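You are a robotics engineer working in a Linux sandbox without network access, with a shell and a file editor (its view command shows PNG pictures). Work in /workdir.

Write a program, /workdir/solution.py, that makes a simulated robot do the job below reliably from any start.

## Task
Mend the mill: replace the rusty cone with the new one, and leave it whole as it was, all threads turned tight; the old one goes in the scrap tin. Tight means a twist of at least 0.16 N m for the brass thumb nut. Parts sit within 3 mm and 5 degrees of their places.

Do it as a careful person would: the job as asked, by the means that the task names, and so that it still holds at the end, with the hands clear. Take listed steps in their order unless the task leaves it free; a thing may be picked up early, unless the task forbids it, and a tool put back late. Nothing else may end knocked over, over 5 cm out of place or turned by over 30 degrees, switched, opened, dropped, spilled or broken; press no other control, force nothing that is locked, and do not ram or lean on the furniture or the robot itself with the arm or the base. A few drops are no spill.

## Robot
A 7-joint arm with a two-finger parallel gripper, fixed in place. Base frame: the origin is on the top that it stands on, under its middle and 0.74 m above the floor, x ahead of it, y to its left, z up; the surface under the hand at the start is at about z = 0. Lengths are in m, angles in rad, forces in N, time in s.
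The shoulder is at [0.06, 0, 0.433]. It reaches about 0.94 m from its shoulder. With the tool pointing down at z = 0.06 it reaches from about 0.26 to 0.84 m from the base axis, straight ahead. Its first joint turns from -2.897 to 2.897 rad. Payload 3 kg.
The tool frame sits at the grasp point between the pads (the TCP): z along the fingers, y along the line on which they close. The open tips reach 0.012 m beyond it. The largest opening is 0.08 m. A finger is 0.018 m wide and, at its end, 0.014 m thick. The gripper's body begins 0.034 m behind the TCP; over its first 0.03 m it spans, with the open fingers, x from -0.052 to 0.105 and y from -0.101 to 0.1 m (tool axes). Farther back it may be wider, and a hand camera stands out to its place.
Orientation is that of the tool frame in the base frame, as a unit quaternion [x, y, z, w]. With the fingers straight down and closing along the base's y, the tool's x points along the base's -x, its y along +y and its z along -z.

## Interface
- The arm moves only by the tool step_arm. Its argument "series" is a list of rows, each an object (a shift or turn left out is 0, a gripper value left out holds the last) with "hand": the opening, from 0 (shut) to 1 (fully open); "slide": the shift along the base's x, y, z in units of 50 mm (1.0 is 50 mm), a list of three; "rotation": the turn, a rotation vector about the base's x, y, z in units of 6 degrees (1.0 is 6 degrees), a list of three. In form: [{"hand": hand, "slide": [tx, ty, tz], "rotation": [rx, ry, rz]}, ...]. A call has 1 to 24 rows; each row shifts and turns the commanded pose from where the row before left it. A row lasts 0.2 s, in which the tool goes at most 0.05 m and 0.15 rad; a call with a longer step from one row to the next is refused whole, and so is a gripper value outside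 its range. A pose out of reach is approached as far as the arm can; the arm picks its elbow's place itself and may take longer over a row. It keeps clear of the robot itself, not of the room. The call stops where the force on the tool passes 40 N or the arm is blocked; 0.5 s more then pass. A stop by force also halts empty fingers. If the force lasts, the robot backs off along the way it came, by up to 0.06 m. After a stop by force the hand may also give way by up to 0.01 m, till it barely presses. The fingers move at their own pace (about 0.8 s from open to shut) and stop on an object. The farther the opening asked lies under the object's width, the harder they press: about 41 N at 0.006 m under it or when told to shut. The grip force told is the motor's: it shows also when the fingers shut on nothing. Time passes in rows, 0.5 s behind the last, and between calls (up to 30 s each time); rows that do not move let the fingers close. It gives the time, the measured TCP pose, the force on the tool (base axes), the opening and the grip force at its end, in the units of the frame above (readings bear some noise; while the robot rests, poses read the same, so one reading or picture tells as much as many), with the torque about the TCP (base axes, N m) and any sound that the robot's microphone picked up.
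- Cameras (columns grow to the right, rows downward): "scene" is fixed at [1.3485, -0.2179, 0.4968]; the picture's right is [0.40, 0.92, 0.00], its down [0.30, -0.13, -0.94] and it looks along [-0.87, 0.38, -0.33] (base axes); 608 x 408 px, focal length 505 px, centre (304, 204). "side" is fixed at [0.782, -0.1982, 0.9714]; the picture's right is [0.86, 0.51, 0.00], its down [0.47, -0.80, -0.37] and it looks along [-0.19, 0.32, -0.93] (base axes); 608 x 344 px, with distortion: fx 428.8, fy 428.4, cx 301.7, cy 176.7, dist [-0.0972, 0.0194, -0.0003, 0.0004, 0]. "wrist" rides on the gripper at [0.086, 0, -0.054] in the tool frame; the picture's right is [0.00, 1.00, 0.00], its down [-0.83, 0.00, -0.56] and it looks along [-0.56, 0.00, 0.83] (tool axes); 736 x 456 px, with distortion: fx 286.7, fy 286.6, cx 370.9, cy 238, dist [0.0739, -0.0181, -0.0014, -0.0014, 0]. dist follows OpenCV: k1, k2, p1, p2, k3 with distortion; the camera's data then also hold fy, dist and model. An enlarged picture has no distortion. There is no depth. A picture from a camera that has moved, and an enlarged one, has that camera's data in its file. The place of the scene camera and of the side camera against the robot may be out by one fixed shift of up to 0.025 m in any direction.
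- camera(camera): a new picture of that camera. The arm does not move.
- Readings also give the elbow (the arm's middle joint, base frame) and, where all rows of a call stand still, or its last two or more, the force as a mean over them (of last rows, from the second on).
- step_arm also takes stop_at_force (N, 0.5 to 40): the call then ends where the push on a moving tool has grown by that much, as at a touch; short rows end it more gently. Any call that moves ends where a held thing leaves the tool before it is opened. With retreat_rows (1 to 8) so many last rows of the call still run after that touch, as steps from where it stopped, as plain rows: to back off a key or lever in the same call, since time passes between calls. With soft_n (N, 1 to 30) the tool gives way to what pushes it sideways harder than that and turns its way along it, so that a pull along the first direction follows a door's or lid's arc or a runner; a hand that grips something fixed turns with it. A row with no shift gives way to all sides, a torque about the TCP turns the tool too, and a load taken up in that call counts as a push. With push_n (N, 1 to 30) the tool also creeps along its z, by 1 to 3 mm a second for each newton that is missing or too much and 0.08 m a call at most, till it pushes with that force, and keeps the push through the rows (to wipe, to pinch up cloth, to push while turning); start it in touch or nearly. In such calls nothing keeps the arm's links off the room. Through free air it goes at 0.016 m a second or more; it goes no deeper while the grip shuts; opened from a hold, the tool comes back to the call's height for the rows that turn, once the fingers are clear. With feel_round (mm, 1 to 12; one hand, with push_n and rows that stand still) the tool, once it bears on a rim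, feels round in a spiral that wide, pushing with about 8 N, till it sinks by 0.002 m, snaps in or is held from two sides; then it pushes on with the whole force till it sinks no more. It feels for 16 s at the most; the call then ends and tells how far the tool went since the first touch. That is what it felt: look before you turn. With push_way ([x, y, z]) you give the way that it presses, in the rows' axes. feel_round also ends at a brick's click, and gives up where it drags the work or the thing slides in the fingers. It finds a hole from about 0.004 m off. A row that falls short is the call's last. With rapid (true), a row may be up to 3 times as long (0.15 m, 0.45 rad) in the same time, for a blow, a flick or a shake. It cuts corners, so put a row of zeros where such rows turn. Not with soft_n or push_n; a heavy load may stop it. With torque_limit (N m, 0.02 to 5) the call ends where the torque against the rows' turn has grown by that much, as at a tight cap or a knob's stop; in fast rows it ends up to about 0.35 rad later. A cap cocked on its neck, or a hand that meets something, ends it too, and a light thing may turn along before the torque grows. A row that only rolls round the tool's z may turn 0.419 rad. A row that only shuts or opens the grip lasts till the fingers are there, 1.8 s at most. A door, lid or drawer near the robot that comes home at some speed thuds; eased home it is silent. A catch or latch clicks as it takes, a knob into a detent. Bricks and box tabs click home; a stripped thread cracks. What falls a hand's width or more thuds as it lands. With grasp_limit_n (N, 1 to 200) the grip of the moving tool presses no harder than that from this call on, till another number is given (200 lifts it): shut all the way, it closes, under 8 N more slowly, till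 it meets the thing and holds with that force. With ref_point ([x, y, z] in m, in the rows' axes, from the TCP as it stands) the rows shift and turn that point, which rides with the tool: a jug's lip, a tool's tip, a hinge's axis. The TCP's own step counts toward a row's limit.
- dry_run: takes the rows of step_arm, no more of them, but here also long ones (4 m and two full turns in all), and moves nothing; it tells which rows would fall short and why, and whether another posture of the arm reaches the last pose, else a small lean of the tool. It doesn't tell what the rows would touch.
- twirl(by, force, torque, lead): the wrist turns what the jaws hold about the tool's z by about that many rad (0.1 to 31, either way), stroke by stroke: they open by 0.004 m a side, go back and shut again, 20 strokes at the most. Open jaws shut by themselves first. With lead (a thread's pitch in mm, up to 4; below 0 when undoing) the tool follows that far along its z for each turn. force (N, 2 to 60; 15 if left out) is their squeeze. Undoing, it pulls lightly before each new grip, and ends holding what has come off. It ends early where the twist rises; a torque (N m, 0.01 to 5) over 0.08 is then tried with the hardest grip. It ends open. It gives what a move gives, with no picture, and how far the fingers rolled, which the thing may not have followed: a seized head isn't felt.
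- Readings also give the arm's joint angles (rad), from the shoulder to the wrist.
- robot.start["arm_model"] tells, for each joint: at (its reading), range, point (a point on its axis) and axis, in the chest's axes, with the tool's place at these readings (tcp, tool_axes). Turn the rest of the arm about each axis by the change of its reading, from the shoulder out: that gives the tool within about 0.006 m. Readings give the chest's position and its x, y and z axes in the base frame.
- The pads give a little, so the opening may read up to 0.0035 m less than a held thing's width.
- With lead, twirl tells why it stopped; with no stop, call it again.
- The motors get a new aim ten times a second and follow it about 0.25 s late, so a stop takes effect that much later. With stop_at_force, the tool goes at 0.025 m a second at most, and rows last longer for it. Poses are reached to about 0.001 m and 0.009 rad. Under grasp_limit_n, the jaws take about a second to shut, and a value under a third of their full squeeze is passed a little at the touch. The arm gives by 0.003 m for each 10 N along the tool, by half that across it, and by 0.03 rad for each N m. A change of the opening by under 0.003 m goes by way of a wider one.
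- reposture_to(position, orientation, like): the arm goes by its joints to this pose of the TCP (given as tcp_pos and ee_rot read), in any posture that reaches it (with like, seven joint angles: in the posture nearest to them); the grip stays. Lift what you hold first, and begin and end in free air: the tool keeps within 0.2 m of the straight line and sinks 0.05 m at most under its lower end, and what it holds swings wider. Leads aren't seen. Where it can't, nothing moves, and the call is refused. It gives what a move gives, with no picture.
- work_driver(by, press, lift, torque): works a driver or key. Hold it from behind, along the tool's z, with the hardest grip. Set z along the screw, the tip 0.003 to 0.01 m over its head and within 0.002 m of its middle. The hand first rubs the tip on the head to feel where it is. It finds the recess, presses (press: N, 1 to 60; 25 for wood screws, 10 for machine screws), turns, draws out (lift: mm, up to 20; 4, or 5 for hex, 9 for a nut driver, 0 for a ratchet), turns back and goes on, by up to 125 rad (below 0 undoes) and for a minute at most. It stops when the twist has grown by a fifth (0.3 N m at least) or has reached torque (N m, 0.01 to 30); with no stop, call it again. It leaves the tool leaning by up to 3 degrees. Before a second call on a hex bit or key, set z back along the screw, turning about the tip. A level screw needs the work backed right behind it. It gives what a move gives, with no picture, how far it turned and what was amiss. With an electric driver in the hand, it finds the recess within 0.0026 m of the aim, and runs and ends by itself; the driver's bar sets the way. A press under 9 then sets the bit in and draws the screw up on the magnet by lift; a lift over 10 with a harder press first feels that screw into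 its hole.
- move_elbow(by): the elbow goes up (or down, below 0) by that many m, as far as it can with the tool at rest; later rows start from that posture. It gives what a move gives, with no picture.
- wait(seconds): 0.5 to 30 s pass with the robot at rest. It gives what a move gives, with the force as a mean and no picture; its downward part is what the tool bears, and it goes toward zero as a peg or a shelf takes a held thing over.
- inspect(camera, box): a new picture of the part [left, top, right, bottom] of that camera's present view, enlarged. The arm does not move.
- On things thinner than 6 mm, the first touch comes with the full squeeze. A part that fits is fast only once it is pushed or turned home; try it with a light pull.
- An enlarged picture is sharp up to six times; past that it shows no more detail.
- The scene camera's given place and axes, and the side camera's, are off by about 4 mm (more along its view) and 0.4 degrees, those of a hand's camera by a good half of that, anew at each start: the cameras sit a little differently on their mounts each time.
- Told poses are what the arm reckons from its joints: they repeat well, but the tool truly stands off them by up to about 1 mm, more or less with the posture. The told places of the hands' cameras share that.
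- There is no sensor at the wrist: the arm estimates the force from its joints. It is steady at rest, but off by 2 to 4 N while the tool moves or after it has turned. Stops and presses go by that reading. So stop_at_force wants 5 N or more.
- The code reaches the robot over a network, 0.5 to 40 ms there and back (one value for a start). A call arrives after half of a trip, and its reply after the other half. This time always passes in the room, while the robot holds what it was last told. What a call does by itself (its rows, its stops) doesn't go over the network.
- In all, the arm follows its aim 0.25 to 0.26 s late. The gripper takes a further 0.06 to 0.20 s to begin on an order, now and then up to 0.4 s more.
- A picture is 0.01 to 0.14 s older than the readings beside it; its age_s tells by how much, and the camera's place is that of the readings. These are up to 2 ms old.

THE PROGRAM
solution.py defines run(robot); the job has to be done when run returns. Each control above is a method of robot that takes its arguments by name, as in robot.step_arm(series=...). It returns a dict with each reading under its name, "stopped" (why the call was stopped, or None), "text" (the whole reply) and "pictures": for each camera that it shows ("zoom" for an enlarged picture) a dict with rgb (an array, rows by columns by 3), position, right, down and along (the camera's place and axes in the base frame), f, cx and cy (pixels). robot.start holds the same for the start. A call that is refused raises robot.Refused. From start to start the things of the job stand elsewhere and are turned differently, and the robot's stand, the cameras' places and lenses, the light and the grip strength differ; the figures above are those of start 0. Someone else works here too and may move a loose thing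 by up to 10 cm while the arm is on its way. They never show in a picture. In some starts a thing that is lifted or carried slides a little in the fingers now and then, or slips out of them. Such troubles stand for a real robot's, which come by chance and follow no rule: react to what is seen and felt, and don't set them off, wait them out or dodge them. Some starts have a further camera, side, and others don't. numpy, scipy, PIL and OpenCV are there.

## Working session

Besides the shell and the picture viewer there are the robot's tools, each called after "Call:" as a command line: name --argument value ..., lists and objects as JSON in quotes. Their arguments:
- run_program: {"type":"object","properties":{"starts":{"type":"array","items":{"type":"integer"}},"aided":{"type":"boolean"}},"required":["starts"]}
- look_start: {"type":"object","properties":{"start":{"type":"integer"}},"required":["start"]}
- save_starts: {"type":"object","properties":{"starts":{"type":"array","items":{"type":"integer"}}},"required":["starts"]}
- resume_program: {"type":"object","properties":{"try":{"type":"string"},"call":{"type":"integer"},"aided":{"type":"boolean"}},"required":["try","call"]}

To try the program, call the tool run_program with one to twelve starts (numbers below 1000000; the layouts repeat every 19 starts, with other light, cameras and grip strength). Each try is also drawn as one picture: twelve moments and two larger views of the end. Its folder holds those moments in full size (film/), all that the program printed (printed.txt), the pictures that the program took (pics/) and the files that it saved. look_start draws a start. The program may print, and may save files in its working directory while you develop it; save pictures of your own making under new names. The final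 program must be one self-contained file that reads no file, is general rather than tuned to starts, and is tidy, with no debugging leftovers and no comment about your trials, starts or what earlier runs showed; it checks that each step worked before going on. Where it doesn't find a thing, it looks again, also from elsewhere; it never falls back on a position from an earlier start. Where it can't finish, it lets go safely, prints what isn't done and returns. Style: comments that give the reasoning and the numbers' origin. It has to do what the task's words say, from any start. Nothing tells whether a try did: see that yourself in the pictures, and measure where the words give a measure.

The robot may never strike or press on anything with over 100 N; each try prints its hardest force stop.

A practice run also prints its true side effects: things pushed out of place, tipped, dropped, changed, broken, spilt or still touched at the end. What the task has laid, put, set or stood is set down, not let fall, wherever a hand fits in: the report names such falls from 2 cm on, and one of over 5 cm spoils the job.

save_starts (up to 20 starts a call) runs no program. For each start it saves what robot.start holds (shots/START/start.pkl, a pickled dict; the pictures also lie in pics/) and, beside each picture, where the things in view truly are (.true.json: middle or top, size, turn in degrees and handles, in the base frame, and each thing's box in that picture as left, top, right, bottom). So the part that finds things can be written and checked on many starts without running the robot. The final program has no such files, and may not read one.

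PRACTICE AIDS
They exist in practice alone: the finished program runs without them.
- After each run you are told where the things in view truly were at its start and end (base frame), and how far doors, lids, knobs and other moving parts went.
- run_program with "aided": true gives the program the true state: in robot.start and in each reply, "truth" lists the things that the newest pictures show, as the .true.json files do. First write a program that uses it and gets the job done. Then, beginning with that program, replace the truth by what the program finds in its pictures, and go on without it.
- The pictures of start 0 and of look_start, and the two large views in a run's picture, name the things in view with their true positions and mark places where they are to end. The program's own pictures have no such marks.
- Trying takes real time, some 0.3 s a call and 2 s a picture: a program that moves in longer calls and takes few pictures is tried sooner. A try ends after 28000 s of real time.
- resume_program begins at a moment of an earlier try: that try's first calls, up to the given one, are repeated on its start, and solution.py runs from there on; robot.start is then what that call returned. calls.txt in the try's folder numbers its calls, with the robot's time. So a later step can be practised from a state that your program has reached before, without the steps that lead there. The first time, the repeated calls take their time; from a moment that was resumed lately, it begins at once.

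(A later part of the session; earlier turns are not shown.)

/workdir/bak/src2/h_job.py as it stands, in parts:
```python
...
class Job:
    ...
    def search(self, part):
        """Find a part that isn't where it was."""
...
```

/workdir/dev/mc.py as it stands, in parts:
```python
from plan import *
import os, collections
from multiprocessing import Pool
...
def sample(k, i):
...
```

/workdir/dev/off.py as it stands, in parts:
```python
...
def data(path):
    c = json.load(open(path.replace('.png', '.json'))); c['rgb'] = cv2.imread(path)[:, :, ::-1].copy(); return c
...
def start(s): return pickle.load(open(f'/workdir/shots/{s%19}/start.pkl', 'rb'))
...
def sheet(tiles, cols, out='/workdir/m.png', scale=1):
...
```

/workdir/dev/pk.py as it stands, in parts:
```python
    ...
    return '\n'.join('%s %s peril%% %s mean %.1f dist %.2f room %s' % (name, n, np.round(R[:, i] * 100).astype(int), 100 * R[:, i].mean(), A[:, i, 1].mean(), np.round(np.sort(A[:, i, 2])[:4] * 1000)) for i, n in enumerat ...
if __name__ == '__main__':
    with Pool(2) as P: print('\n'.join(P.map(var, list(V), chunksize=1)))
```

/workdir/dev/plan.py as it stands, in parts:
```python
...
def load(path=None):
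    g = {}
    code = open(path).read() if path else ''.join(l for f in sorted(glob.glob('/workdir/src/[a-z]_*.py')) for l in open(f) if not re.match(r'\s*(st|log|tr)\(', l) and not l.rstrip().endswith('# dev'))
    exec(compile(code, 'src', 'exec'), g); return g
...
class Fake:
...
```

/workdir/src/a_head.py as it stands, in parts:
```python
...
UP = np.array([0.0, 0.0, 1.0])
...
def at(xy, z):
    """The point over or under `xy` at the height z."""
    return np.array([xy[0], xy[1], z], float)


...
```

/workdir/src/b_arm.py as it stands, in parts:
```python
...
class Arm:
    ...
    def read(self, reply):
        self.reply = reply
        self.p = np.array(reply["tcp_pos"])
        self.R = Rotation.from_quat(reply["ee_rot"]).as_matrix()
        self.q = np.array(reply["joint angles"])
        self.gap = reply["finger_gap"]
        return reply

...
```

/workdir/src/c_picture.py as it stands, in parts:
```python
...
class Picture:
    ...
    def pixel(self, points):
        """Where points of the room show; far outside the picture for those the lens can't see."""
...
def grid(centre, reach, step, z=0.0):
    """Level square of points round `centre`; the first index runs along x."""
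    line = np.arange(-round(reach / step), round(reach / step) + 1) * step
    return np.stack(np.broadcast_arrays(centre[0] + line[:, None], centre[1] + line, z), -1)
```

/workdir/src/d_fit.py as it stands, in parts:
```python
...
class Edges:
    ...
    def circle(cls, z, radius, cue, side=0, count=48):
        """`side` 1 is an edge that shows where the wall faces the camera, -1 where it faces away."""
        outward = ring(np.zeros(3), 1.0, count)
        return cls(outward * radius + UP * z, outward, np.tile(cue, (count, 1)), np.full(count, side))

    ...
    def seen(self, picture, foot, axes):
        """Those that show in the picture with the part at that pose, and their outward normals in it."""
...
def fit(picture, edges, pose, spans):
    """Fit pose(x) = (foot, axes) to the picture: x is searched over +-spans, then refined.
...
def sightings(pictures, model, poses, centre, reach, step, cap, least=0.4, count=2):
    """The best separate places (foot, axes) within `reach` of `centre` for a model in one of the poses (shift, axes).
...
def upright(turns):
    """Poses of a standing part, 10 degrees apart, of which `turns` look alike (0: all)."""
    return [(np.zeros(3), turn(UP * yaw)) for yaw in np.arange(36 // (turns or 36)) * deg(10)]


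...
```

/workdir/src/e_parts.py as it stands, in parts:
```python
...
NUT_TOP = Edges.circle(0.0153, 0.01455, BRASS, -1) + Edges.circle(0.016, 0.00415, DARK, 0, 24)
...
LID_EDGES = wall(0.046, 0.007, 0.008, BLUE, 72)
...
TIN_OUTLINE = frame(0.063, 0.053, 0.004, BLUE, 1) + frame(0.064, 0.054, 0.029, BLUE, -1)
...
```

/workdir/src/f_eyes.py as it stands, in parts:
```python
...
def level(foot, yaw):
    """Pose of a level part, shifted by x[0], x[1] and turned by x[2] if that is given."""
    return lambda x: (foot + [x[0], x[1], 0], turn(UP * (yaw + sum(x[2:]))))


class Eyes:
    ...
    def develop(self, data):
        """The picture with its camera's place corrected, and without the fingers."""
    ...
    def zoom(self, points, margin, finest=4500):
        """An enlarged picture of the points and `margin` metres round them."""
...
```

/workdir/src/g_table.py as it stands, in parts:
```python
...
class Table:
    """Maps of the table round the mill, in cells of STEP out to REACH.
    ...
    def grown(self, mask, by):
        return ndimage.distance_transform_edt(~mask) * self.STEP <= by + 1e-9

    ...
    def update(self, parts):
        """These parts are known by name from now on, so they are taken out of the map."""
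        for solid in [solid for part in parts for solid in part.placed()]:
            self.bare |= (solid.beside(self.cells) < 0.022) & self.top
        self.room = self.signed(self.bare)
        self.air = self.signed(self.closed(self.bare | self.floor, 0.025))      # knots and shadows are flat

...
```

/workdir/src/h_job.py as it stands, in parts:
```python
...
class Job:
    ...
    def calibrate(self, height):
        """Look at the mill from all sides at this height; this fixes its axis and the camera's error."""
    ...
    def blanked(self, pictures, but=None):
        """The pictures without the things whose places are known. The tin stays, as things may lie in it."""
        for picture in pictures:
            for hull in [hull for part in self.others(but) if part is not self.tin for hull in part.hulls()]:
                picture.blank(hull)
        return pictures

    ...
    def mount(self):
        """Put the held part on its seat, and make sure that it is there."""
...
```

View /workdir/runs/066_start7010/film.png

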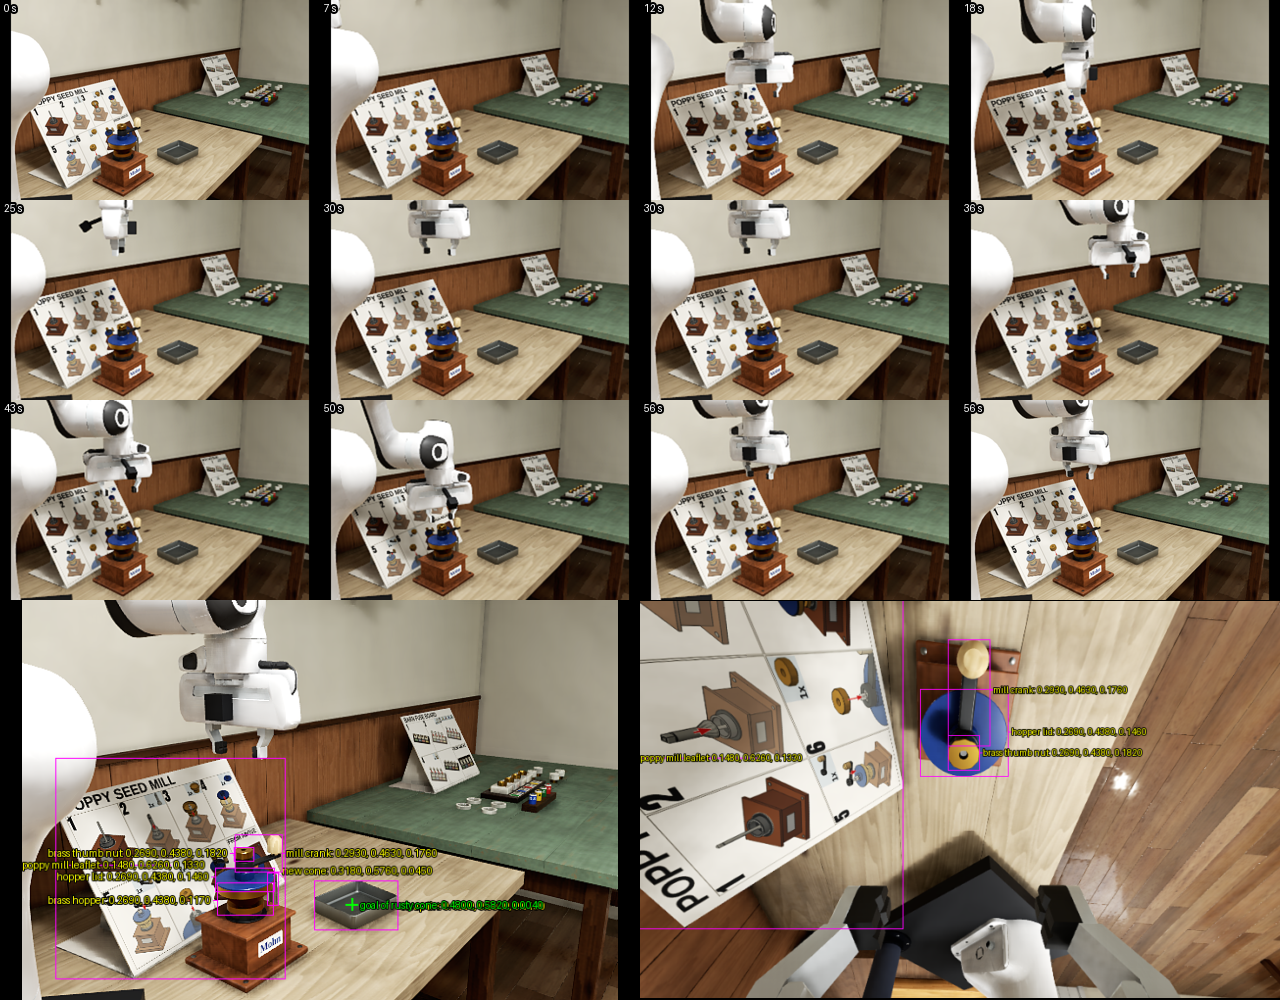

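View /workdir/runs/066_start7012/film.png

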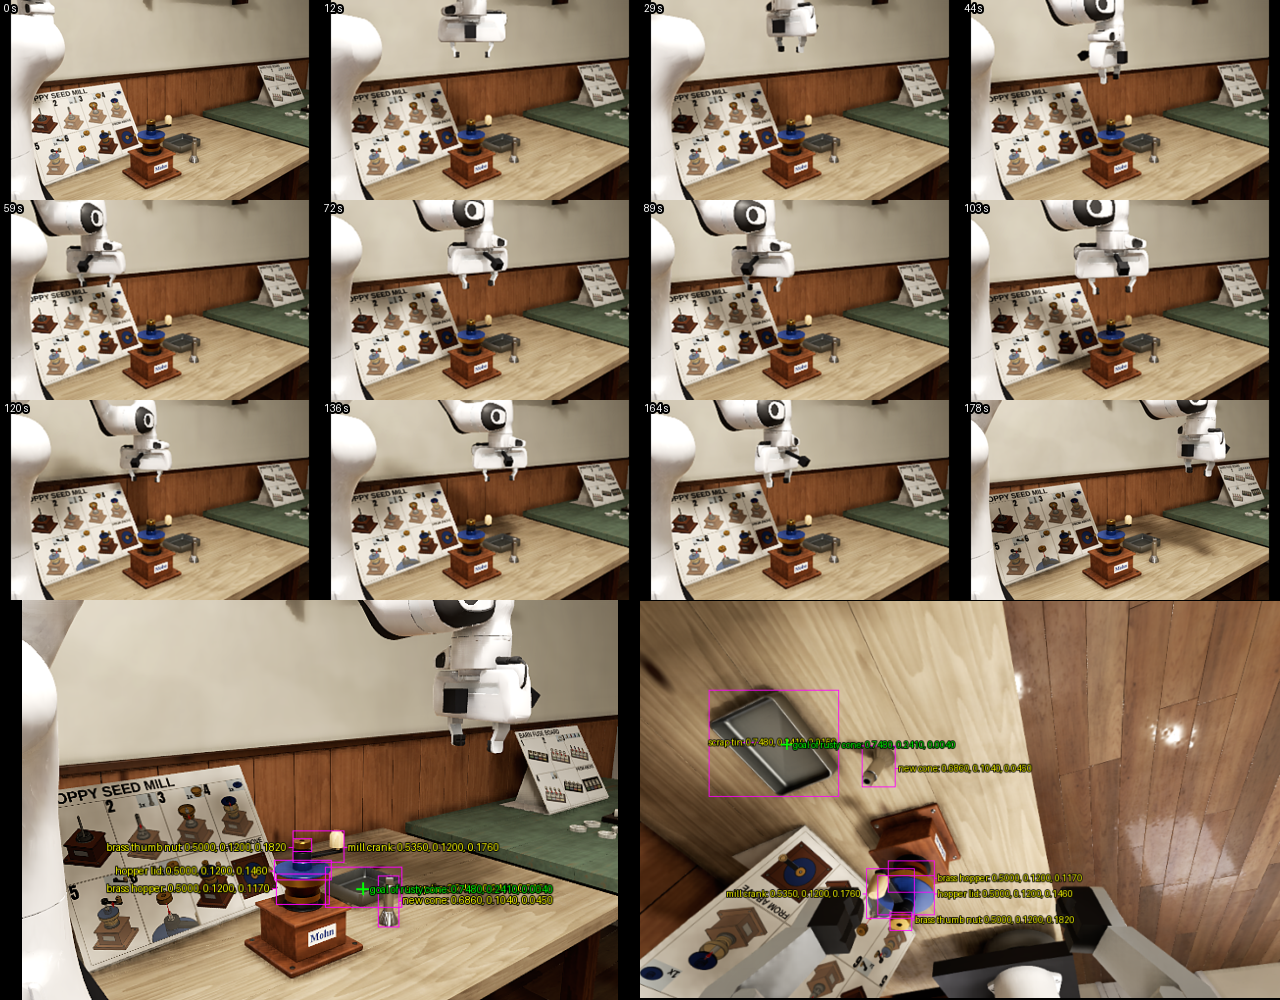

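```bash
cd /workdir/dev && cat rec.py | head -60; cat > v1.py <<'E'
from off import *
r='/workdir/runs/066_start7010/pics/'
fs=[r+n+'_zoom.png' for n in ('014','016','019','042','045','047')]
sheet([data(f)['rgb'] for f in fs],3,scale=0.6)
r='/workdir/runs/066_start7012/pics/'
fs=sorted(glob.glob(r+'*zoom.png'))[3:19]
print(fs)
sheet([data(f)['rgb'] for f in fs],4,'/workdir/m2.png',scale=0.45)
E
python v1.py; cat ../runs/066_start7012/calls.txt | sed -n 20,60p | tr '\n' ';'
```

```text
# records every check / slide with the truth
REC = []
NAMES = {'nut': 'brass thumb nut', 'crank': 'mill crank', 'lid': 'hopper lid', 'hopper': 'brass hopper', 'rusty cone': 'rusty cone', 'new cone': 'new cone', 'tin': 'scrap'}
_develop = Eyes.develop
def _dev(self, data):
    self.last = data; return _develop(self, data)
Eyes.develop = _dev
class _R:
    def __init__(self, r): self.r = r; self.n = 0
    def __getattr__(self, k):
        v = getattr(self.r, k)
        if k in ('camera', 'inspect'):
            def f(**kw):
                r = v(**kw); note(r); self.n += 1; return r
            return f
        return v
def _rec(self, kind, part, **kw):
    d = dict(self.last); d['rgb'] = cv2.imencode('.png', np.asarray(d['rgb']))[1]
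    REC.append(dict(kind=kind, name=part.name, data=d, p=self.arm.p, R=self.arm.R, gap=self.arm.gap, error=self.error, offset=self.offset, truth=TRUTH.get(NAMES[part.name]), all=dict(TRUTH), **kw))
    pickle.dump(REC, open('rec.pkl', 'wb'))
def true_foot(part):
    t = TRUTH.get(NAMES[part.name])
    if t is None: return None, None
    c = np.array(t.get('centre', t.get('top')), float); y = deg(t['yaw'])
    if part.name == 'crank': c = c - 0.035 * heading(y)
    return c, y
_check = Eyes.check
def _chk(self, part, span):
    foot, yaw = part.foot, part.yaw
    ok = _check(self, part, span); f, y, share = part.foot, part.yaw, self.share
    _rec(self, 'check', part, foot=foot, yaw=yaw, span=span, out=(f, y, share))
    c, ty = true_foot(part)
    if c is None:
        log('  check', part.name, 'moved', np.round((f - foot)[:2] * 1e3, 1), 'share %.2f' % share); return ok
    e = (f - c)[:2]; ey = np.degrees(wrap(y - ty, 2 * np.pi / part.turns)) if part.turns else 0
    log('  check', part.name, 'moved', np.round((f - foot)[:2] * 1e3, 1), 'err', np.round(e * 1e3, 1), 'yaw err %.1f share %.2f' % (ey, share))
    return ok
Eyes.check = _chk
def _wrap(name):
    f = getattr(Job, name)
    def g(self, *a, **k):
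        r = f(self, *a, **k)
        log(name, *[getattr(v, 'name', '') for v in a], '->', [f[0][:2] for f in r] if isinstance(r, list) else r, 't', self.arm.reply['clock'], 'real %.0f' % (time.time() - _T0)); return r
    setattr(Job, name, g)
_T0 = time.time()
for _n in 'find_mill calibrate survey standing pick rescue shove parking_place set_down tin_place mount unscrew screw_on'.split(): _wrap(_n)
_run0 = run
def run(robot):
    note(robot.start); _run0(_R(robot))
CHEAT = False
_survey = Job.survey
def _sv(self):
    _survey(self); pickle.dump(dict(table=self.table.__dict__, mill=self.mill, yaw=self.mill_yaw, parts=[(p.foot, p.yaw) for p in self.parts]), open('survey.pkl', 'wb'))
Job.survey = _sv

LOC = []
_locate = locate
def locate(pictures, shape, centre, reach, sink):
['/workdir/runs/066_start7012/pics/041_zoom.png', '/workdir/runs/066_start7012/pics/043_zoom.png', '/workdir/runs/066_start7012/pics/045_zoom.png', '/workdir/runs/066_start7012/pics/049_zoom.png', '/workdir/runs/066_start7012/pics/051_zoom.png', '/workdir/runs/066_start7012/pics/056_zoom.png', '/workdir/runs/066_start7012/pics/058_zoom.png', '/workdir/runs/066_start7012/pics/061_zoom.png', '/workdir/runs/066_start7012/pics/068_zoom.png', '/workdir/runs/066_start7012/pics/070_zoom.png', '/workdir/runs/066_start7012/pics/073_zoom.png', '/workdir/runs/066_start7012/pics/079_zoom.png', '/workdir/runs/066_start7012/pics/082_zoom.png', '/workdir/runs/066_start7012/pics/084_zoom.png', '/workdir/runs/066_start7012/pics/091_zoom.png', '/workdir/runs/066_start7012/pics/093_zoom.png']
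20 21.9 s step_arm;21 23.9 s step_arm;22 24.6 s step_arm;23 24.6 s camera;24 27.0 s step_arm;25 27.0 s camera;26 29.3 s step_arm;27 29.4 s camera;28 31.5 s reposture_to;29 32.2 s step_arm;30 38.0 s step_arm;31 40.7 s step_arm;32 41.9 s step_arm;33 43.6 s step_arm;34 43.6 s inspect;35 45.9 s step_arm;36 46.0 s inspect;37 48.3 s step_arm;38 48.3 s inspect;39 53.8 s step_arm;40 56.5 s step_arm;41 56.5 s inspect;42 57.2 s step_arm;43 57.3 s inspect;44 59.2 s step_arm;45 60.0 s step_arm;46 61.7 s step_arm;47 61.7 s inspect;48 64.0 s step_arm;49 64.1 s inspect;50 66.4 s step_arm;51 66.4 s inspect;52 71.9 s step_arm;53 76.4 s step_arm;54 77.1 s step_arm;55 78.8 s step_arm;56 78.8 s inspect;57 81.2 s step_arm;58 81.2 s inspect;59 83.5 s step_arm;60 83.5 s inspect;
```

View /workdir/m.png

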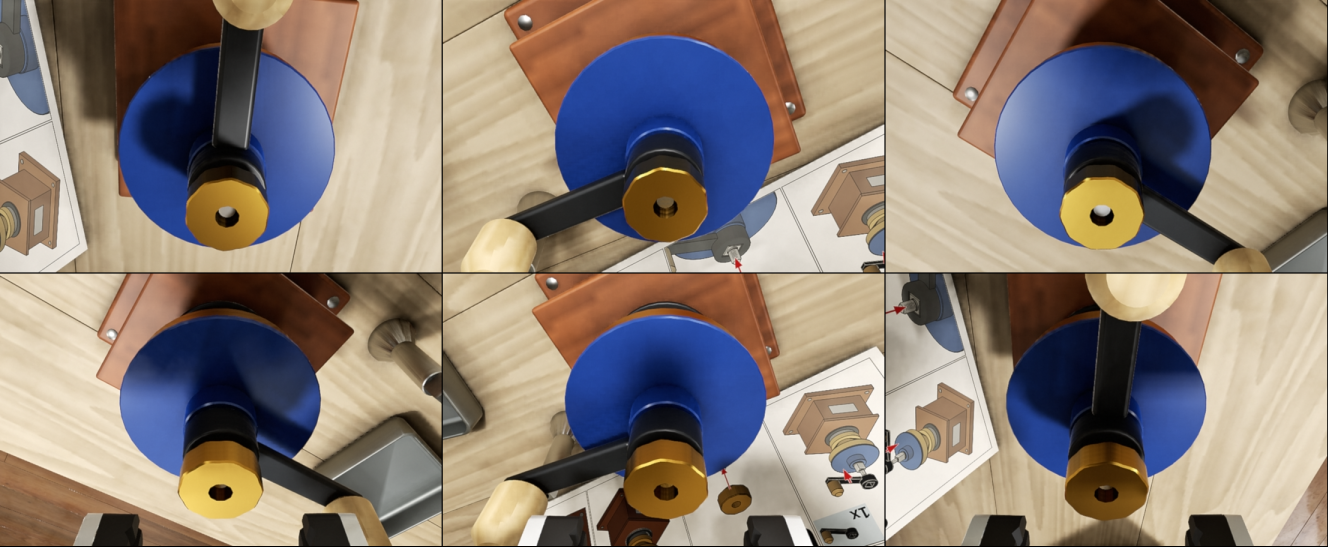

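View /workdir/m2.png

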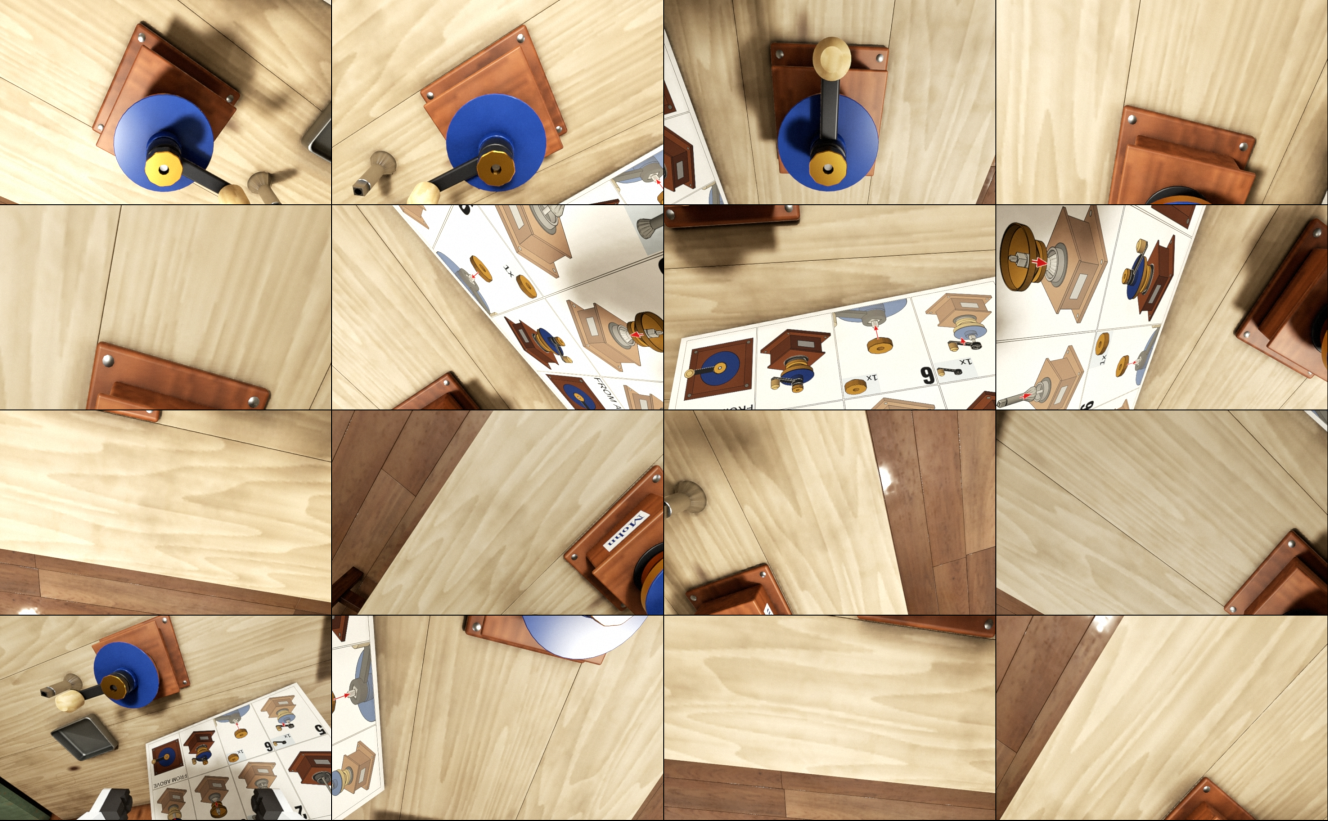

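```bash
cd /workdir/dev && cat > rp.py <<'E'
"""Replay the survey's fits on the pictures of any finished run."""
from plan import *
from off import data
def pics(run):
    return [f for f in sorted(glob.glob(run + '/pics/*.png')) if 'scene' not in f and 'side' not in f and '/000_' not in f]
class Arm0: pass
def eyes_for(g, run):
    k = int(run.split('start')[-1].split('_')[0]) % 19
    e = g['Eyes'].__new__(g['Eyes']); e.error = np.zeros(6); e.arm = Arm0()
    d = data(run + '/pics/000_wrist.png'); lens = g['Picture'](d)
    s = start(k)
    R = g['Rotation'].from_quat(s['ee_rot']).as_matrix(); l0 = g['Picture'](s['pictures']['wrist'])
    e.offset = l0.axes.T @ (l0.position - s['tcp_pos']); e.mount = R.T @ l0.axes
    return e
def dev(g, e, f, gap=0.08):
    d = data(f); p = g['Picture'](d)
    e.arm.R = p.axes @ e.mount.T; e.arm.p = p.position - p.axes @ e.offset; e.arm.gap = gap
    return e.develop(d)
E
cat > v2.py <<'E'
from rp import *
g=load(); globals().update({k:v for k,v in g.items() if k not in('run',)})
run='/workdir/runs/066_start7010'; fs=pics(run); print([f[-12:] for f in fs])
e=eyes_for(g,run)
mill=np.array([0.269,0.438,0])
views=[dev(g,e,f) for f in fs[4:7]]
ax=e.calibrate(views,mill+UP*0.174,mill+UP*0.134); print(ax,e.error)
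mill=at(ax,0)
views+=[dev(g,e,f,0.05) for f in fs[-3:]]
tiles=[]
for p in views:
    lid,nut=mill+UP*0.134,mill+UP*0.174
    shift, share = fit(p, LID_EDGES, lambda x: (lid + x, np.eye(3)), [0.008, 0.008, 0.0])
    nudge, ns = fit(p, NUT_TOP, level(nut + shift, 0), [0.003, 0.003])
    print(shift*1e3,share,nudge*1e3,ns, p.focal)
    im=np.nan_to_num(p.rgb).astype(np.uint8).copy()
    for ed,ft in ((LID_EDGES,lid+shift),(NUT_TOP,nut+shift+at(nudge,0))):
        sh,n=ed.seen(p,ft,np.eye(3))
        for q in p.pixel(ft+sh.points): cv2.circle(im,tuple(np.round(q).astype(int).tolist()),2,(255,0,255),-1)
    tiles.append(im)
sheet(tiles,3,scale=0.6)
print(e.calibrate(views,mill+UP*0.174,mill+UP*0.134),e.error)

run='/workdir/runs/066_start7012'; fs=pics(run)
e=eyes_for(g,run); mill=np.array([0.5,0.12,0])
views=[dev(g,e,f) for f in fs[4:7]]
ax=e.calibrate(views,mill+UP*0.174,mill+UP*0.134); print(ax,e.error)
j=Job(Fake(7012%19)); j.mill=j.body.foot=at(ax,0)
for part in j.parts[:5]: part.foot=j.mill+UP*part.seat
P=[dev(g,e,f) for f in fs[7:10]]
j.table=Table(j.mill,j.blanked(P))
print(sightings(P,TIN_OUTLINE,upright(2),j.mill,0.48,0.006,20,count=3))
t=j.table
tl=[np.nan_to_num(p.sample(t.cells,1.0))[::-1,::-1] for p in P]+[255*m[::-1,::-1].astype(np.uint8) for m in (t.bare,t.top,t.floor)]
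sheet(tl,3,'/workdir/m2.png',scale=2)
E
python v2.py
```

```text
['01_wrist.png', '04_wrist.png', '06_wrist.png', '09_wrist.png', '014_zoom.png', '016_zoom.png', '019_zoom.png', '25_wrist.png', '27_wrist.png', '30_wrist.png', '034_zoom.png', '036_zoom.png', '042_zoom.png', '045_zoom.png', '047_zoom.png']
[0.2691 0.4398] [-0.0001 -0.0026 -0.0027 -0.0019  0.001   0.0006]
[ 0.3265 -0.1399 -0.3514] 0.8888888888888888 [-0.345  -0.1169] 0.9019607843137255 [849.5 849.5]
[0.2403 0.2258 0.0769] 0.9166666666666666 [-0.3517  0.1048] 0.7843137254901961 [851.6 851.6]
[ 0.002  -0.0659 -0.2257] 0.8888888888888888 [-0.005  -0.0279] 0.9 [851.6 851.6]
[-0.2071 -0.616  -0.8408] 0.7777777777777778 [0.1269 0.1132] 1.0 [565.3 565.3]
[-0.7068 -0.4003 -1.0069] 0.7916666666666666 [-0.1933  0.3227] 0.98 [567.8 567.8]
[-1.041  -0.7239 -0.9989] 0.8194444444444444 [-0.143  -0.1152] 0.9215686274509803 [563.1 563.1]
None [-0.0001 -0.0026 -0.0027 -0.0019  0.001   0.0006]
[0.5005 0.1199] [ 0.0009 -0.0019 -0.0009  0.0023  0.0029  0.0015]
[(array([0.7465, 0.2399, 0.    ]), array([[1., 0., 0.],
       [0., 1., 0.],
       [0., 0., 1.]])), (array([0.3205, 0.3239, 0.    ]), array([[ 0.9848, -0.1736,  0.    ],
       [ 0.1736,  0.9848,  0.    ],
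       [ 0.    ,  0.    ,  1.    ]])), (array([0.3925, 0.3479, 0.    ]), array([[-0.1736, -0.9848,  0.    ],
       [ 0.9848, -0.1736,  0.    ],
       [ 0.    ,  0.    ,  1.    ]]))]
```

View /workdir/m.png

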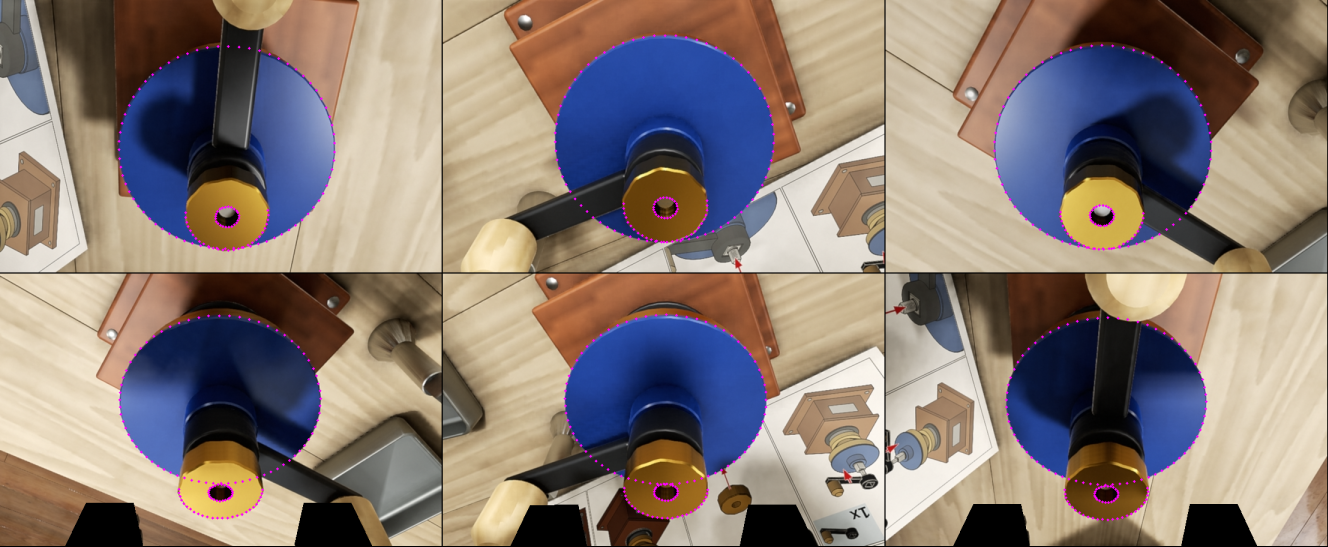

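View /workdir/m2.png

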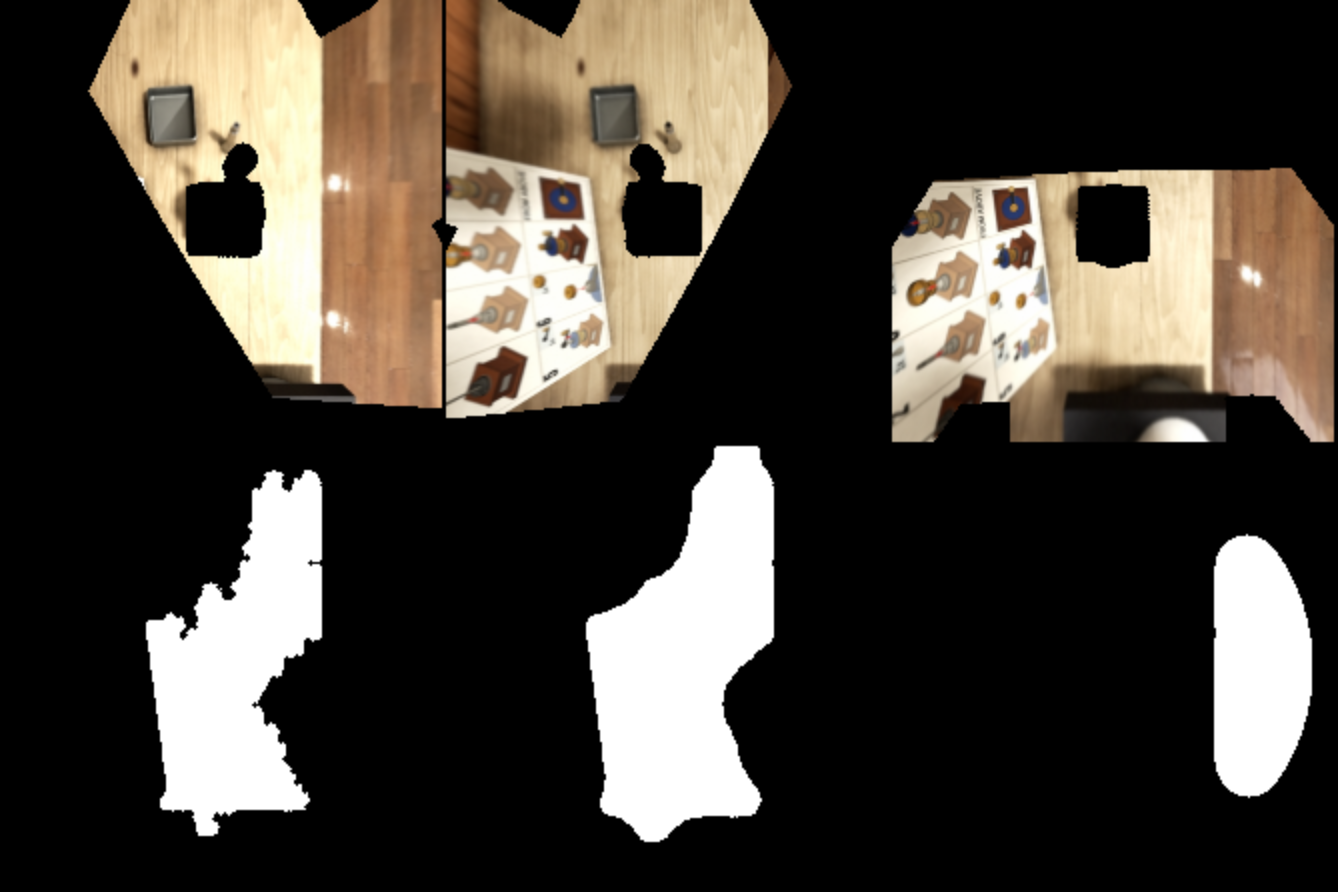

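```bash
cd /workdir/dev && nproc && free -g | head -2 && du -sh ../runs && python - <<'E'
import glob,re
seen={}
for r in sorted(glob.glob('/workdir/runs/*_start*')):
    fs=[f for f in sorted(glob.glob(r+'/pics/*.png')) if 'scene' not in f and 'side' not in f and '/000_' not in f]
    pat=''.join('z' if 'zoom' in f else 'w' for f in fs)
    if pat.startswith('wwwwzzzwww'): seen.setdefault(int(re.search(r'start(\d+)',r)[1]),[]).append(r.split('/')[-1])
print(len(seen), sorted(seen))
E
```

```text
2
               total        used        free      shared  buff/cache   available
Mem:               3           0           3           0           0           3
9.2G	../runs
144 [2, 19, 20, 21, 22, 23, 24, 25, 26, 27, 28, 29, 30, 31, 32, 33, 34, 35, 36, 37, 45, 46, 48, 49, 57, 58, 59, 60, 61, 62, 63, 64, 65, 66, 67, 68, 69, 70, 71, 72, 73, 74, 75, 76, 81, 85, 87, 89, 93, 95, 97, 99, 100, 101, 102, 103, 104, 105, 106, 108, 200, 201, 202, 203, 204, 205, 206, 207, 208, 209, 210, 211, 212, 213, 214, 215, 216, 217, 218, 1001, 1002, 1003, 1004, 1005, 3101, 3102, 3103, 3104, 3105, 3106, 3107, 3108, 3109, 3110, 3111, 3112, 4201, 4202, 4203, 4204, 4205, 4206, 4207, 4208, 4209, 4210, 4211, 4212, 5301, 5302, 5303, 5304, 5305, 5306, 5307, 5308, 5309, 5310, 5311, 5312, 5313, 5314, 5315, 5316, 5317, 5318, 5319, 6401, 6404, 6407, 6410, 6413, 7001, 7002, 7003, 7004, 7005, 7006, 7007, 7008, 7009, 7010, 7011, 7012]
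```

```bash
cd /workdir/dev && cat > cache.py <<'E'
from rp import *
from multiprocessing import Pool
import os
g=load(); globals().update({k:v for k,v in g.items() if k not in('run',)})
def runs():
    seen={}
    for r in sorted(glob.glob('/workdir/runs/*_start*')):
        if not re.search(r'start\d+$', r): continue
        pat=''.join('z' if 'zoom' in f else 'w' for f in pics(r))
        if pat.startswith('wwwwzzzwww'): seen[int(re.search(r'start(\d+)',r)[1])]=r
    return seen
MED=[]
_med=np.median
def one(item):
    s,run=item; out='/tmp/cache/%d.pkl'%s
    if os.path.exists(out): return
    fs=pics(run); e=eyes_for(g,run); k=s%19
    mill=at(pickle.load(open(SURV[k],'rb'))['mill'],0)
    views=[dev(g,e,f) for f in fs[4:7]]
    src_=open('/workdir/src/f_eyes.py').read()
    res={}
    def med(a,*b,**c):
        v=_med(a,*b,**c); res['m']=v; return 0.0
    np.median=med
    ax=e.calibrate(views,mill+UP*0.174,mill+UP*0.134); m1=res.get('m')
    if ax is None: np.median=_med; print(s,'no first'); return
    err1=e.error.copy()
    P=[dev(g,e,f) for f in fs[7:10]]
    # near views: the three zooms from lowest
    near=[f for f in fs[10:22] if 'zoom' in f and abs(json.load(open(f.replace('.png','.json')))['position'][2]-0.269)<0.006][:3]
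    m2=ax2=None
    if len(near)==3:
        res.clear(); ax2=e.calibrate(views+[dev(g,e,f,0.05) for f in near],at(ax,0.174),at(ax,0.134)); m2=res.get('m')
    np.median=_med
    j=Job(Fake(k)); j.mill=j.body.foot=at(ax,0); d=pickle.load(open(SURV[k],'rb'))
    for part,(foot,yaw) in zip(j.parts[:5],d['parts']): part.foot=j.mill+UP*part.seat; part.yaw=d['yaw']
    j.body.yaw=d['parts'][7][1]; j.blanked(P)
    cells=grid(mill,0.55,0.005)
    pickle.dump(dict(s=s,run=run,mill=mill,m1=m1,m2=m2,ax=ax,ax2=ax2,err1=err1,err=e.error,top=np.array([p.sample(cells,1.0) for p in P],np.float16)),open(out,'wb'))
if __name__=='__main__':
    import json; os.makedirs('/tmp/cache',exist_ok=True)
    with Pool(2) as P: P.map(one,list(runs().items()),chunksize=1)
    D=[pickle.load(open(f,'rb')) for f in glob.glob('/tmp/cache/*.pkl')]
    print(len(D)); print('first',np.round(np.percentile([d['m1'] for d in D],[50,90,99,100]),2))
    L=sorted([(round(d['m2'],2),d['s'],d['s']%19) for d in D if d['m2']],reverse=True); print(len(L),L[:25],L[len(L)//2])
E
sed -i 's/^import os$/import os, json/' cache.py; time OMP_NUM_THREADS=1 python cache.py
```

```text
143
first [0.37 0.55 0.74 0.93]
141 [(np.float64(1.02), 7010, 18), (np.float64(0.74), 208, 18), (np.float64(0.73), 1001, 13), (np.float64(0.69), 207, 17), (np.float64(0.69), 72, 15), (np.float64(0.67), 5318, 17), (np.float64(0.66), 5317, 16), (np.float64(0.65), 7007, 15), (np.float64(0.65), 85, 9), (np.float64(0.64), 7003, 11), (np.float64(0.64), 3102, 5), (np.float64(0.64), 218, 9), (np.float64(0.61), 102, 7), (np.float64(0.6), 3101, 4), (np.float64(0.59), 69, 12), (np.float64(0.58), 63, 6), (np.float64(0.58), 58, 1), (np.float64(0.58), 23, 4), (np.float64(0.57), 35, 16), (np.float64(0.56), 205, 15), (np.float64(0.55), 7005, 13), (np.float64(0.55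), 100, 5), (np.float64(0.55), 89, 13), (np.float64(0.55), 74, 17), (np.float64(0.55), 37, 18)] (np.float64(0.46), 33, 14)
real	0m41.334s
user	1m9.811s
sys	0m4.915s
```

```bash
cd /workdir/dev && cat > tm.py <<'E'
from rp import *
from multiprocessing import Pool
class Pic:
    def __init__(s,a): s.a=a.astype(np.float32)
    def sample(s,*a): return s.a
def cached(): return sorted((pickle.load(open(f,'rb')) for f in glob.glob('/tmp/cache/*.pkl')),key=lambda d:(d['s']%19,d['s']))
def maps(g,D): return [g['Table'](d['mill'],[Pic(a) for a in d['top']]) for d in D]
if __name__=='__main__':
    g=load(); D=cached(); T=maps(g,D)
    ref={k:np.mean([t.bare for t,d in zip(T,D) if d['s']%19==k],0)>0.5 for k in range(19)}
    if not os.path.exists('/tmp/ref.pkl'): pickle.dump(ref,open('/tmp/ref.pkl','wb'))
    ref=pickle.load(open('/tmp/ref.pkl','rb'))
    R=[]
    for t,d in zip(T,D):
        r=ref[d['s']%19]; near=t.distance<0.4
        R.append((round(float((r&~t.bare&near).sum()/(r&near).sum()),3),round(float((t.bare&~t.grown(r,0.015)&near).sum()/(r&near).sum()),3),d['s'],t,d))
    print('missing',[(r[0],r[2]) for r in sorted(R,key=lambda r:-r[0])[:14]], np.mean([r[0] for r in R]))
    print('extra',[(r[1],r[2]) for r in sorted(R,key=lambda r:-r[1])[:14]], np.mean([r[1] for r in R]))
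    tiles=[]
    for r in sorted(R,key=lambda r:-r[0])[:4]+sorted(R,key=lambda r:-r[1])[:2]:
        t,d=r[3:]; rf=ref[d['s']%19]
        im=np.dstack([t.bare*255,rf*255,t.floor*255])
        tiles+=[np.nan_to_num(a.astype(np.float32))[::-1,::-1] for a in d['top']]+[im[::-1,::-1]]
    sheet(tiles,8,scale=0.8)
E
sed -i '1a import os' tm.py; time python tm.py
```

```text
missing [(0.311, 7012), (0.184, 5309), (0.073, 67), (0.066, 4212), (0.062, 5308), (0.059, 4207), (0.054, 1001), (0.048, 64), (0.045, 106), (0.042, 3112), (0.04, 4203), (0.039, 7005), (0.039, 7009), (0.037, 4204)] 0.016125874125874125
extra [(0.02, 4209), (0.019, 216), (0.019, 48), (0.016, 1001), (0.014, 32), (0.013, 100), (0.013, 64), (0.012, 29), (0.011, 65), (0.011, 105), (0.011, 70), (0.011, 7010), (0.01, 58), (0.01, 214)] 0.0025524475524475523
real	0m5.641s
user	0m5.394s
sys	0m0.447s
```

View /workdir/m.png

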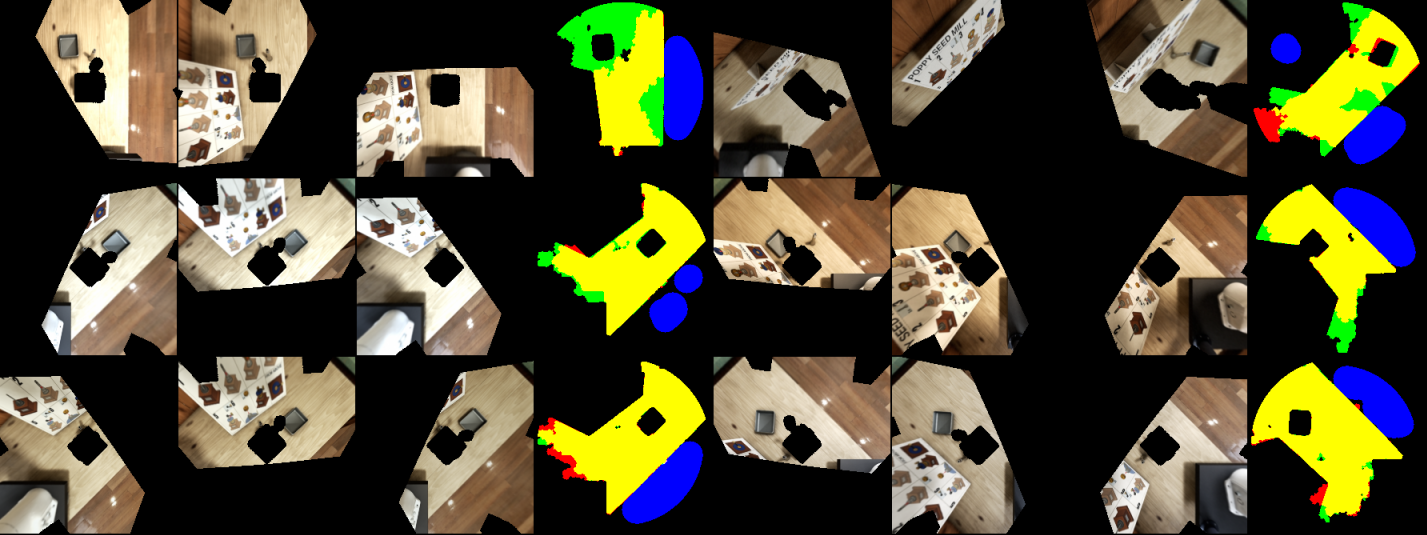

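```bash
cd /workdir/dev && rm /tmp/cache/5309.pkl && cat > v3.py <<'E'
from tm import *
import matplotlib; matplotlib.use('Agg'); import matplotlib.pyplot as plt
g=load(); ref=pickle.load(open('/tmp/ref.pkl','rb')); D={d['s']:d for d in cached()}
from scipy import ndimage
# most overexposed
R=[]
for s,d in D.items():
    r=ndimage.binary_erosion(ref[s%19],iterations=4)
    for i,a in enumerate(d['top'].astype(np.float32)):
        m=r&np.isfinite(a[...,0]); R.append((round(float((a[m][:,0]>250).mean()),2),s,i))
R.sort(reverse=True); print(R[:20])
sel=[7012,67,R[3][1],4212]
fig,ax=plt.subplots(len(sel),3,figsize=(15,11))
for row,s in zip(ax,sel):
    d=D[s]; r=ndimage.binary_erosion(ref[s%19],iterations=4); dist=np.linalg.norm(g['grid'](d['mill'],.55,.005)-d['mill'],axis=-1)
    for a,c in zip(d['top'].astype(np.float32),'rgb'):
        m=r&np.isfinite(a[...,0])&(dist>0.12); v=a[m][::7]; t=g['tint'](v)
        row[0].plot(v[:,1],t[:,0],c+'.',ms=1); row[1].plot(v[:,1],t[:,1],c+'.',ms=1); row[2].plot(v[:,1],np.log(v[:,1]+8)-np.log(v[:,2]+8),c+'.',ms=1)
        o=~ndimage.binary_dilation(ref[s%19],iterations=4)&np.isfinite(a[...,0])&(dist<0.35); v=a[o][::9]; t=g['tint'](v)
        row[0].plot(v[:,1],t[:,0],'k.',ms=.6); row[1].plot(v[:,1],t[:,1],'k.',ms=.6); row[2].plot(v[:,1],np.log(v[:,1]+8)-np.log(v[:,2]+8),'k.',ms=.6)
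    row[0].set_title(s); row[0].set_ylim(-.2,.8); row[1].set_ylim(-.1,.4); row[2].set_ylim(-.1,.5)
plt.tight_layout(); plt.savefig('/workdir/m.png',dpi=85)
E
python v3.py
```

```text
Traceback (most recent call last):
  File "/workdir/dev/v3.py", line 2, in <module>
    import matplotlib; matplotlib.use('Agg'); import matplotlib.pyplot as plt
    ^^^^^^^^^^^^^^^^^
ModuleNotFoundError: No module named 'matplotlib'
```

View /workdir/m.png

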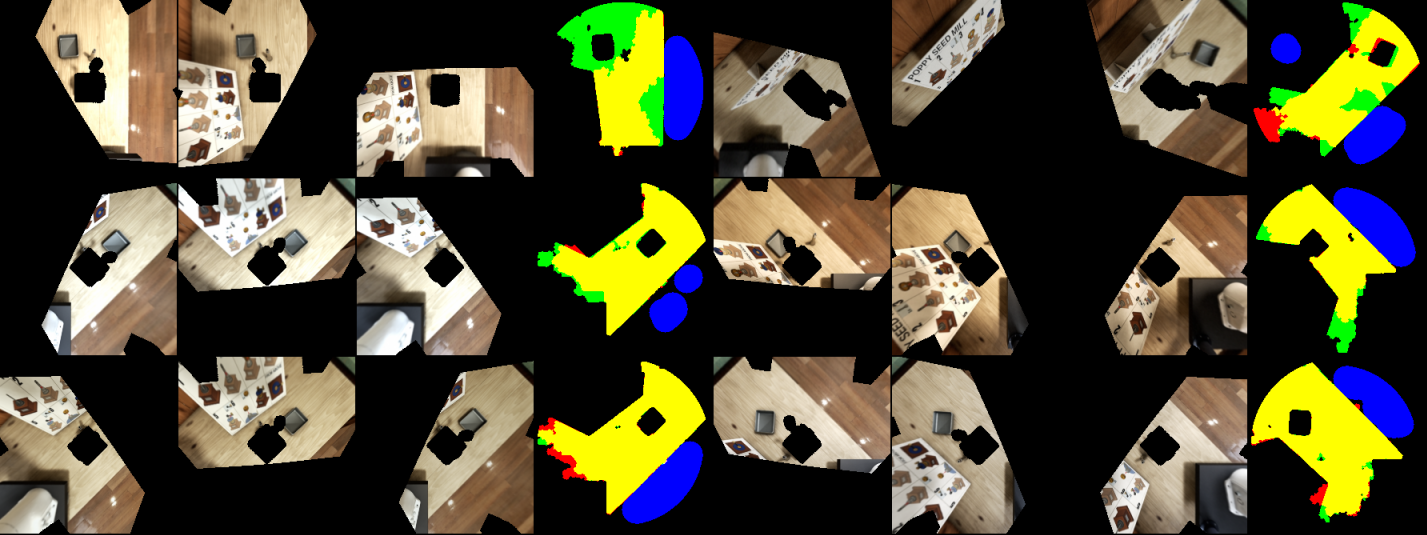

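```bash
cd /workdir/dev && cat > v3.py <<'E'
from tm import *
g=load(); ref=pickle.load(open('/tmp/ref.pkl','rb')); D={d['s']:d for d in cached()}
from scipy import ndimage
R=[]
for s,d in D.items():
    r=ndimage.binary_erosion(ref[s%19],iterations=4)
    for i,a in enumerate(d['top'].astype(np.float32)):
        m=r&np.isfinite(a[...,0]); R.append((round(float((a[m][:,0]>250).mean()),2),s,i))
R.sort(reverse=True); print(R[:20])
sel=[7012,67,4212]
tiles=[]
for s in sel:
    ims=[np.full((300,440,3),255,np.uint8) for _ in range(3)]; lim=[(-.1,.7),(-.1,.3),(-.1,.5)]
    d=D[s]; r=ndimage.binary_erosion(ref[s%19],iterations=4); dist=np.linalg.norm(g['grid'](d['mill'],.55,.005)-d['mill'],axis=-1)
    def plot(v,c):
        t=g['tint'](v)
        for im,y,(lo,hi) in zip(ims,(t[:,0],t[:,1],t[:,0]-t[:,1]),lim):
            x=np.clip((v[:,1]-40)*2,0,439).astype(int); yy=np.clip((hi-y)/(hi-lo)*299,0,299).astype(int); im[yy,x]=c
    for a in d['top'].astype(np.float32):
        plot(a[~ndimage.binary_dilation(ref[s%19],iterations=4)&np.isfinite(a[...,0])&(dist<0.35)][::2],(150,150,150))
    for a,c in zip(d['top'].astype(np.float32),[(255,0,0),(0,160,0),(0,0,255)]):
        plot(a[r&np.isfinite(a[...,0])&(dist>0.12)][::3],c)
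    for im,(lo,hi) in zip(ims,lim):
        for y in np.arange(0,hi,0.1): cv2.putText(im,'%.1f'%y,(0,int((hi-y)/(hi-lo)*299)+4),0,.35,(0,0,0))
        for x in (100,150,200,250): cv2.putText(im,str(x),((x-40)*2-10,297),0,.35,(0,0,0))
    tiles+=ims
sheet(tiles,3)
E
python v3.py
```

```text
[(0.68, 7012, 0), (0.54, 62, 2), (0.51, 24, 2), (0.38, 3103, 0), (0.38, 60, 2), (0.36, 212, 2), (0.36, 67, 2), (0.36, 24, 0), (0.29, 67, 0), (0.28, 20, 2), (0.27, 67, 1), (0.26, 7012, 2), (0.24, 201, 2), (0.24, 201, 0), (0.23, 1005, 2), (0.2, 24, 1), (0.19, 1004, 2), (0.19, 205, 0), (0.18, 212, 0), (0.17, 4203, 0)]
```

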